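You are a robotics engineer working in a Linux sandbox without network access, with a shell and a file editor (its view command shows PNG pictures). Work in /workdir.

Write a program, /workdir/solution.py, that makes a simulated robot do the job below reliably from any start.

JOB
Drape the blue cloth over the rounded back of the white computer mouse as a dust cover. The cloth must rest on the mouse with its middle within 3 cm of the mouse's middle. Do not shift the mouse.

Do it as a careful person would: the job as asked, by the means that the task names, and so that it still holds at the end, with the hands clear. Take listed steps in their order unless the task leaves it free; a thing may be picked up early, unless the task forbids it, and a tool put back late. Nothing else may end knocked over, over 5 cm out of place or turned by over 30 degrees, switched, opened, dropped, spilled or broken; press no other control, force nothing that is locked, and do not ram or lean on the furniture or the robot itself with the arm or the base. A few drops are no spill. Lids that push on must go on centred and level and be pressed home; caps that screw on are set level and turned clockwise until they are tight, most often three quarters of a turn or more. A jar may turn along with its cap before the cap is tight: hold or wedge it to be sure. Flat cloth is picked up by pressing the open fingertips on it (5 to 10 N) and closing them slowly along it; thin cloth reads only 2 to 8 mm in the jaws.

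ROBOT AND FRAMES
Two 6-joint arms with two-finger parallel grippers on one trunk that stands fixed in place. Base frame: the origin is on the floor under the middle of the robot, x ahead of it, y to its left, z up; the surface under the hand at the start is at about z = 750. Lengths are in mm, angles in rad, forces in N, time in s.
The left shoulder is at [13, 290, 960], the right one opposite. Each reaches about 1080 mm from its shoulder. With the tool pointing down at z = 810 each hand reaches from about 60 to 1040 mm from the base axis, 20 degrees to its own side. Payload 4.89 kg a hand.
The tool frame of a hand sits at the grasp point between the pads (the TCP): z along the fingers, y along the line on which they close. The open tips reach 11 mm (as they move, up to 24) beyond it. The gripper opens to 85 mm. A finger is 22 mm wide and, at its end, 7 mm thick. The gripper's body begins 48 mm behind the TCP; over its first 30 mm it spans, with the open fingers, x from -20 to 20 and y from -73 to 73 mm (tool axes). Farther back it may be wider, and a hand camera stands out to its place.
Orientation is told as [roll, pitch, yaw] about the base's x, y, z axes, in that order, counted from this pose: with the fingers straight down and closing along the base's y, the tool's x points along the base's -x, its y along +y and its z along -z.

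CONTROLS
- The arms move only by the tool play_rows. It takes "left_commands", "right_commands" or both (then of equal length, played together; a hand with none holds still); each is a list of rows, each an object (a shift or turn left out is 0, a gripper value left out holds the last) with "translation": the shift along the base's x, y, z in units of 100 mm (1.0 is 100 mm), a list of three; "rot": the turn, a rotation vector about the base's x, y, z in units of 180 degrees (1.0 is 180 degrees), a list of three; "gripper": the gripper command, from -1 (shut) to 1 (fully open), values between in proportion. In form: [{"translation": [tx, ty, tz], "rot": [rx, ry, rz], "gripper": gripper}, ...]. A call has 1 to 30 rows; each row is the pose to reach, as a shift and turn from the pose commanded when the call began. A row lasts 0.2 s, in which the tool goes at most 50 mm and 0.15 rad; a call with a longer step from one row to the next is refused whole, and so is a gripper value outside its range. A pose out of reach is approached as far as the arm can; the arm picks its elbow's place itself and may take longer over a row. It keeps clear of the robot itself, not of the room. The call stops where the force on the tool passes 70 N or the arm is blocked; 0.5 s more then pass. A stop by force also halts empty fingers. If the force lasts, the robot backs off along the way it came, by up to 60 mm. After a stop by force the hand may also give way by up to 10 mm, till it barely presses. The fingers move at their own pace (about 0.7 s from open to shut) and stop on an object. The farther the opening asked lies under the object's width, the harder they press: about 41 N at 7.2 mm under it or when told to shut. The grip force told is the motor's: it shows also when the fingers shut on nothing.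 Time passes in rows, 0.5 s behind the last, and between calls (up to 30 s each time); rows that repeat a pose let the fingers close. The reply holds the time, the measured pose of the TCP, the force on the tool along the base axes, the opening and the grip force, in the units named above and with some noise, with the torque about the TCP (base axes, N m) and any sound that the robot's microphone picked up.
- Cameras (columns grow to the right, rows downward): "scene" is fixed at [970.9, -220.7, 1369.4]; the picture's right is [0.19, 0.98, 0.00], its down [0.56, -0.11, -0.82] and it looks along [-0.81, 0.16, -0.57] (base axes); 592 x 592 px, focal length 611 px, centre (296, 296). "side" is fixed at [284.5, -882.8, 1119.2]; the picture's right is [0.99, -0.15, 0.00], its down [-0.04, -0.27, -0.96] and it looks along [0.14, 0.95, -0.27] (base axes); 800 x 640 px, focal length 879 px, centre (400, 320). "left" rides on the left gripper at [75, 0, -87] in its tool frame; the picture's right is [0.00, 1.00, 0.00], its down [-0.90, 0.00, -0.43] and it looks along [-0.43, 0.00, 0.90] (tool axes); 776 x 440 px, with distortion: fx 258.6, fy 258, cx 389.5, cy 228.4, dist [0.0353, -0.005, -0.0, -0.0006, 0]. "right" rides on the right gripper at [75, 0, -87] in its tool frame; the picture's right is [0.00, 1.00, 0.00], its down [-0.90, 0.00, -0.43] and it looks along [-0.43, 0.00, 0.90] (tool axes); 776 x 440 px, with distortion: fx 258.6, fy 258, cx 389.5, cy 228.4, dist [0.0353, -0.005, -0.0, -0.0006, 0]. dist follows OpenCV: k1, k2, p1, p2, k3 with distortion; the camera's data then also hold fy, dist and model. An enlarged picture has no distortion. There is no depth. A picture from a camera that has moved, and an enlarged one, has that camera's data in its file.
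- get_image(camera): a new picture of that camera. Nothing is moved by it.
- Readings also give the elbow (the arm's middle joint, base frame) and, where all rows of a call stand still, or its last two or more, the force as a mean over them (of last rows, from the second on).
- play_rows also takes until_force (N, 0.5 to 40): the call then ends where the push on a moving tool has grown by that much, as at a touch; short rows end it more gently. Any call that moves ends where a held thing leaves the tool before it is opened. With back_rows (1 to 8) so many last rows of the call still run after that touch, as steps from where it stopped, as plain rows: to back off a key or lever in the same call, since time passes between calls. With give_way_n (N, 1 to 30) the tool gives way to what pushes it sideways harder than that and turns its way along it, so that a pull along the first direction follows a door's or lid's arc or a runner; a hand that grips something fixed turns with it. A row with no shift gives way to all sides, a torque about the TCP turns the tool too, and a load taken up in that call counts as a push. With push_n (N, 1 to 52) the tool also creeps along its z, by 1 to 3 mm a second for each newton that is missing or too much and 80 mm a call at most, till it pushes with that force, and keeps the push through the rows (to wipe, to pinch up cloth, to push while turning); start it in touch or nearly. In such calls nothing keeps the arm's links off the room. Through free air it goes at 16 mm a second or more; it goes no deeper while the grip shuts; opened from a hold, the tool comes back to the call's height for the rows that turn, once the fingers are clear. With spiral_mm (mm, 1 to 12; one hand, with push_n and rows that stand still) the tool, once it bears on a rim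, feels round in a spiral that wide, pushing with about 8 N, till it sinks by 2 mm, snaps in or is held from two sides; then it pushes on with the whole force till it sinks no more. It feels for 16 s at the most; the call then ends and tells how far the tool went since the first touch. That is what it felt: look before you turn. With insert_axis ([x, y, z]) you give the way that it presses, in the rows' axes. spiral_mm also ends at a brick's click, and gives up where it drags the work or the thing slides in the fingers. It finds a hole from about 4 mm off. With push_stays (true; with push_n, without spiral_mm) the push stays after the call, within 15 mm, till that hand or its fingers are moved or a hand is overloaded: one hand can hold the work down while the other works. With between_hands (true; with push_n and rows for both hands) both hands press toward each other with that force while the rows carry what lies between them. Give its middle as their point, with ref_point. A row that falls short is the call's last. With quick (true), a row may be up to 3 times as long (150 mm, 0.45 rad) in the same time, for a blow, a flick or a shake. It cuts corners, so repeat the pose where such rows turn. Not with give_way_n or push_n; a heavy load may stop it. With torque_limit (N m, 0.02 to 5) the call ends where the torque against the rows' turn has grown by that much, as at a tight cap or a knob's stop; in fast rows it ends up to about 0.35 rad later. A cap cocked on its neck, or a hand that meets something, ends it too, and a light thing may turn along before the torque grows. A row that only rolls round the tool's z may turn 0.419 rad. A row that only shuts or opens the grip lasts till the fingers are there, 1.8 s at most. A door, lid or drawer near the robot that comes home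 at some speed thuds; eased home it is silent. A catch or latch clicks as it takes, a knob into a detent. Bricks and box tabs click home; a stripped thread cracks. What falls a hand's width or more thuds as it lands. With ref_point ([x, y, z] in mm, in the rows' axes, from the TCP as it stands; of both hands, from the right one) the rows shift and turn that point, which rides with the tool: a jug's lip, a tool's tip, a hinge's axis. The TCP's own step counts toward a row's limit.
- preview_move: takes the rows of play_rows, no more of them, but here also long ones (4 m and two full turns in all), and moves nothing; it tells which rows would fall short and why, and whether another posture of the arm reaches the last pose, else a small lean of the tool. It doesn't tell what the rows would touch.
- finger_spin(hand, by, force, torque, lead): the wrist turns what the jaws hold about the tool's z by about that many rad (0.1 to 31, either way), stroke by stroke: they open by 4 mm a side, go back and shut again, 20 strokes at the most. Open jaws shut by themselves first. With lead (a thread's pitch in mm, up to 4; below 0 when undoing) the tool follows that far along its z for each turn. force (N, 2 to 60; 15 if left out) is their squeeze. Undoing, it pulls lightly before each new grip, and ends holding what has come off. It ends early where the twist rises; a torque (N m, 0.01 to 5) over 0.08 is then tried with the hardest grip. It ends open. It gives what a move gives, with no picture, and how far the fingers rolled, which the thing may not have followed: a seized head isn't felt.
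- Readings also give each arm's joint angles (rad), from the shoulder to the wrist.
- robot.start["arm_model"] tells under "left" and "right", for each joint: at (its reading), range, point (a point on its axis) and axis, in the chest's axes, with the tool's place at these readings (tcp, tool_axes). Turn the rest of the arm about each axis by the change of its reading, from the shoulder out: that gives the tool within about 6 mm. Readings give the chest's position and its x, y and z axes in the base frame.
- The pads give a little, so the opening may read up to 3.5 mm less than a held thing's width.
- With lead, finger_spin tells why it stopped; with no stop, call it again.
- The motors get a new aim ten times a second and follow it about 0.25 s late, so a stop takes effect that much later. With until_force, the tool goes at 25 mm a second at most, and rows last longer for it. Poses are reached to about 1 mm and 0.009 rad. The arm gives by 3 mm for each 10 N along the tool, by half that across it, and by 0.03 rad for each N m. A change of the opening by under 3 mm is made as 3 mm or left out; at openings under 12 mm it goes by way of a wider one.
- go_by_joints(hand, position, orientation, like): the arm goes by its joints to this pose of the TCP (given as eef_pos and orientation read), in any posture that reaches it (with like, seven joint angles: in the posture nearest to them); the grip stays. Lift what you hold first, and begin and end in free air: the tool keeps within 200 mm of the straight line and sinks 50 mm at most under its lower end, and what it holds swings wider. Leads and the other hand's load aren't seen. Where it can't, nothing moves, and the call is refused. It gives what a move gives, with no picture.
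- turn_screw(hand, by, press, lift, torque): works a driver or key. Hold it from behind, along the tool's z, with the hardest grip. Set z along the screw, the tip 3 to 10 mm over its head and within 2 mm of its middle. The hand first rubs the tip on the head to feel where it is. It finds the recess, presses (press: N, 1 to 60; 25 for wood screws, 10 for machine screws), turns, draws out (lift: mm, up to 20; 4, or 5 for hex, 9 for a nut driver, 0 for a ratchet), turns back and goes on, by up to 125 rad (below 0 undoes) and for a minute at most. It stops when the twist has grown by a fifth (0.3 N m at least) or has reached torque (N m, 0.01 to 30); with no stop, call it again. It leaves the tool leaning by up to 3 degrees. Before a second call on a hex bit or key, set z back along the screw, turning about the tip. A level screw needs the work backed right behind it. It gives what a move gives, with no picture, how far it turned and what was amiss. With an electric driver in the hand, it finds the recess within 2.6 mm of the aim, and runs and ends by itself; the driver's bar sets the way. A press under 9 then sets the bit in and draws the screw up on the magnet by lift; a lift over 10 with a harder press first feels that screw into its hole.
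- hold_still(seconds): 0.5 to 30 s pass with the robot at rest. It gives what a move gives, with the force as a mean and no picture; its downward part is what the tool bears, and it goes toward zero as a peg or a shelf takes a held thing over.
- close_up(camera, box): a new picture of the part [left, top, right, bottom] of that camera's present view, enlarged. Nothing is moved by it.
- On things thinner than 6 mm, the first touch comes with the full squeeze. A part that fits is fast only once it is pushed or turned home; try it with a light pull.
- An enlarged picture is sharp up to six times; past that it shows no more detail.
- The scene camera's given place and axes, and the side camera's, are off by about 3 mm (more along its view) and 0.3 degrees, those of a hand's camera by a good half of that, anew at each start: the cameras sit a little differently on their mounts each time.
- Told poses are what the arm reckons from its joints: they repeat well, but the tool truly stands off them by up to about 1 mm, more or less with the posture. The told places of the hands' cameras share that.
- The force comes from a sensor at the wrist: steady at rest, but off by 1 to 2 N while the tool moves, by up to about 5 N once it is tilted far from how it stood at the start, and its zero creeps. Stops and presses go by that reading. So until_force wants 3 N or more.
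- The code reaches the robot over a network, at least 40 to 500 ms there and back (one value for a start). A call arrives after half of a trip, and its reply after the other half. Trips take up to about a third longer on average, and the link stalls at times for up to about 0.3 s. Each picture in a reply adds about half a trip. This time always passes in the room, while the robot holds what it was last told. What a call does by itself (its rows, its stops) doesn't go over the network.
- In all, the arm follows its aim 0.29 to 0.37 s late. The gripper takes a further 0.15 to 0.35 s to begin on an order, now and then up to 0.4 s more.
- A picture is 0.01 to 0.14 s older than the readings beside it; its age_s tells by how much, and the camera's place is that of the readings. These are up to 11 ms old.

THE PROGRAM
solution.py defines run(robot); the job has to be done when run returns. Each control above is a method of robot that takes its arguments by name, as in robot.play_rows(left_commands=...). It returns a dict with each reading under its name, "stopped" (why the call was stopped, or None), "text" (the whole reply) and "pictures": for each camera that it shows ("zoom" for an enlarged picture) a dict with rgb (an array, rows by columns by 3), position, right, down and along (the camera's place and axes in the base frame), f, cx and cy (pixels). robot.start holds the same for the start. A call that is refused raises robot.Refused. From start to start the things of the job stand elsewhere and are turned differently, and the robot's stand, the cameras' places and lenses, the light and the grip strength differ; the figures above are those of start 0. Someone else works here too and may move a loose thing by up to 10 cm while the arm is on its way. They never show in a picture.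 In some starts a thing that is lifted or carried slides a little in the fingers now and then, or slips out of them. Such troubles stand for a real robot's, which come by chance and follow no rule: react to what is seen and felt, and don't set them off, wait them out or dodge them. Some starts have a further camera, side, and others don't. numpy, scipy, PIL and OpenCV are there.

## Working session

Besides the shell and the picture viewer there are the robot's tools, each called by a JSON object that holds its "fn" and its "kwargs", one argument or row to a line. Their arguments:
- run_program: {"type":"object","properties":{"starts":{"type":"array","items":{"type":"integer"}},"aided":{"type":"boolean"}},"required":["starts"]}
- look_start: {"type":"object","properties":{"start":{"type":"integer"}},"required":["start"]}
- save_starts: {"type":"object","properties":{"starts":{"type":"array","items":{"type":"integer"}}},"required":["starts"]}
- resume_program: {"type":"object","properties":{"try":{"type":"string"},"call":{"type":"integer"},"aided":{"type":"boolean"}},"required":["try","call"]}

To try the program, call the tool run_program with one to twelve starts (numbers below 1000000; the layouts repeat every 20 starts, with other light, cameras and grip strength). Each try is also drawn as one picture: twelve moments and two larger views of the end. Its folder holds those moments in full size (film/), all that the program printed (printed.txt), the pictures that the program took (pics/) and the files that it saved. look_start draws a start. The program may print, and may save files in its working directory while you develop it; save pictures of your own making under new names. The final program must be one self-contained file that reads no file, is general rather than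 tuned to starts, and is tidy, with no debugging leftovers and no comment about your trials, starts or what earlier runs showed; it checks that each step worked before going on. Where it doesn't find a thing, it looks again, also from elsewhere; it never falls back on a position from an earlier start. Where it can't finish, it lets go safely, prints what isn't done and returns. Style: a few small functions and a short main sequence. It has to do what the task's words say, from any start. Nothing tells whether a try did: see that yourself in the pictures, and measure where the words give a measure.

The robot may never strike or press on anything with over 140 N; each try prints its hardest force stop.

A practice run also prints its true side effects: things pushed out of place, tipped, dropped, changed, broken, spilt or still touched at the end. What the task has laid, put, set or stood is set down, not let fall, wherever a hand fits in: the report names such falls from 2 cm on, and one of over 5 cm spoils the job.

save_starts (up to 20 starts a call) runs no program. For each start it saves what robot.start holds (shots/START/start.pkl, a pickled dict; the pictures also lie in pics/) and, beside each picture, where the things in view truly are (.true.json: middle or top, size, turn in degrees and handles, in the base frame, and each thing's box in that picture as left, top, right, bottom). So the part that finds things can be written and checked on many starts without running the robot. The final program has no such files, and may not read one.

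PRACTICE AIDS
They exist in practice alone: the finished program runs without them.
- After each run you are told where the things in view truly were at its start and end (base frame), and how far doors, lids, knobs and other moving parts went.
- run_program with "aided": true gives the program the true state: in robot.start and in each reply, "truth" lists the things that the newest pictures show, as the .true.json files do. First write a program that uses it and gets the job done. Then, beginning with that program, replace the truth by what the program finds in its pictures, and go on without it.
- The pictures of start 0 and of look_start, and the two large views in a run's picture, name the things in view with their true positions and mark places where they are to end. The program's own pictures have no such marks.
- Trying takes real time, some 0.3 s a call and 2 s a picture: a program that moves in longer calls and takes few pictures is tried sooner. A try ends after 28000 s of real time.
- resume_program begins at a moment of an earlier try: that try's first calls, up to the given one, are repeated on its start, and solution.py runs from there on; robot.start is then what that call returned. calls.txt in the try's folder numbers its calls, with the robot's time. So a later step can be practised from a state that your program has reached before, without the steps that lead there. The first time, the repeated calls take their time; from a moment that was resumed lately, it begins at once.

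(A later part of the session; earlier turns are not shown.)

View /workdir/dev/s_final2.png

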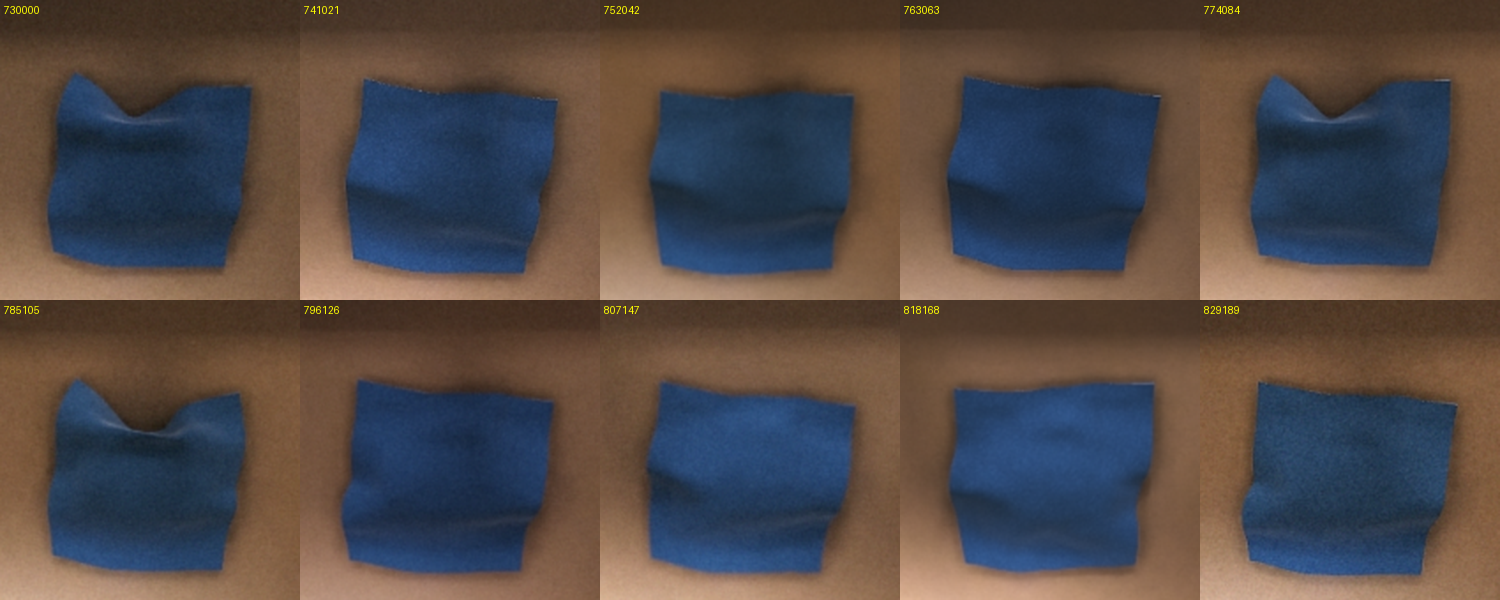

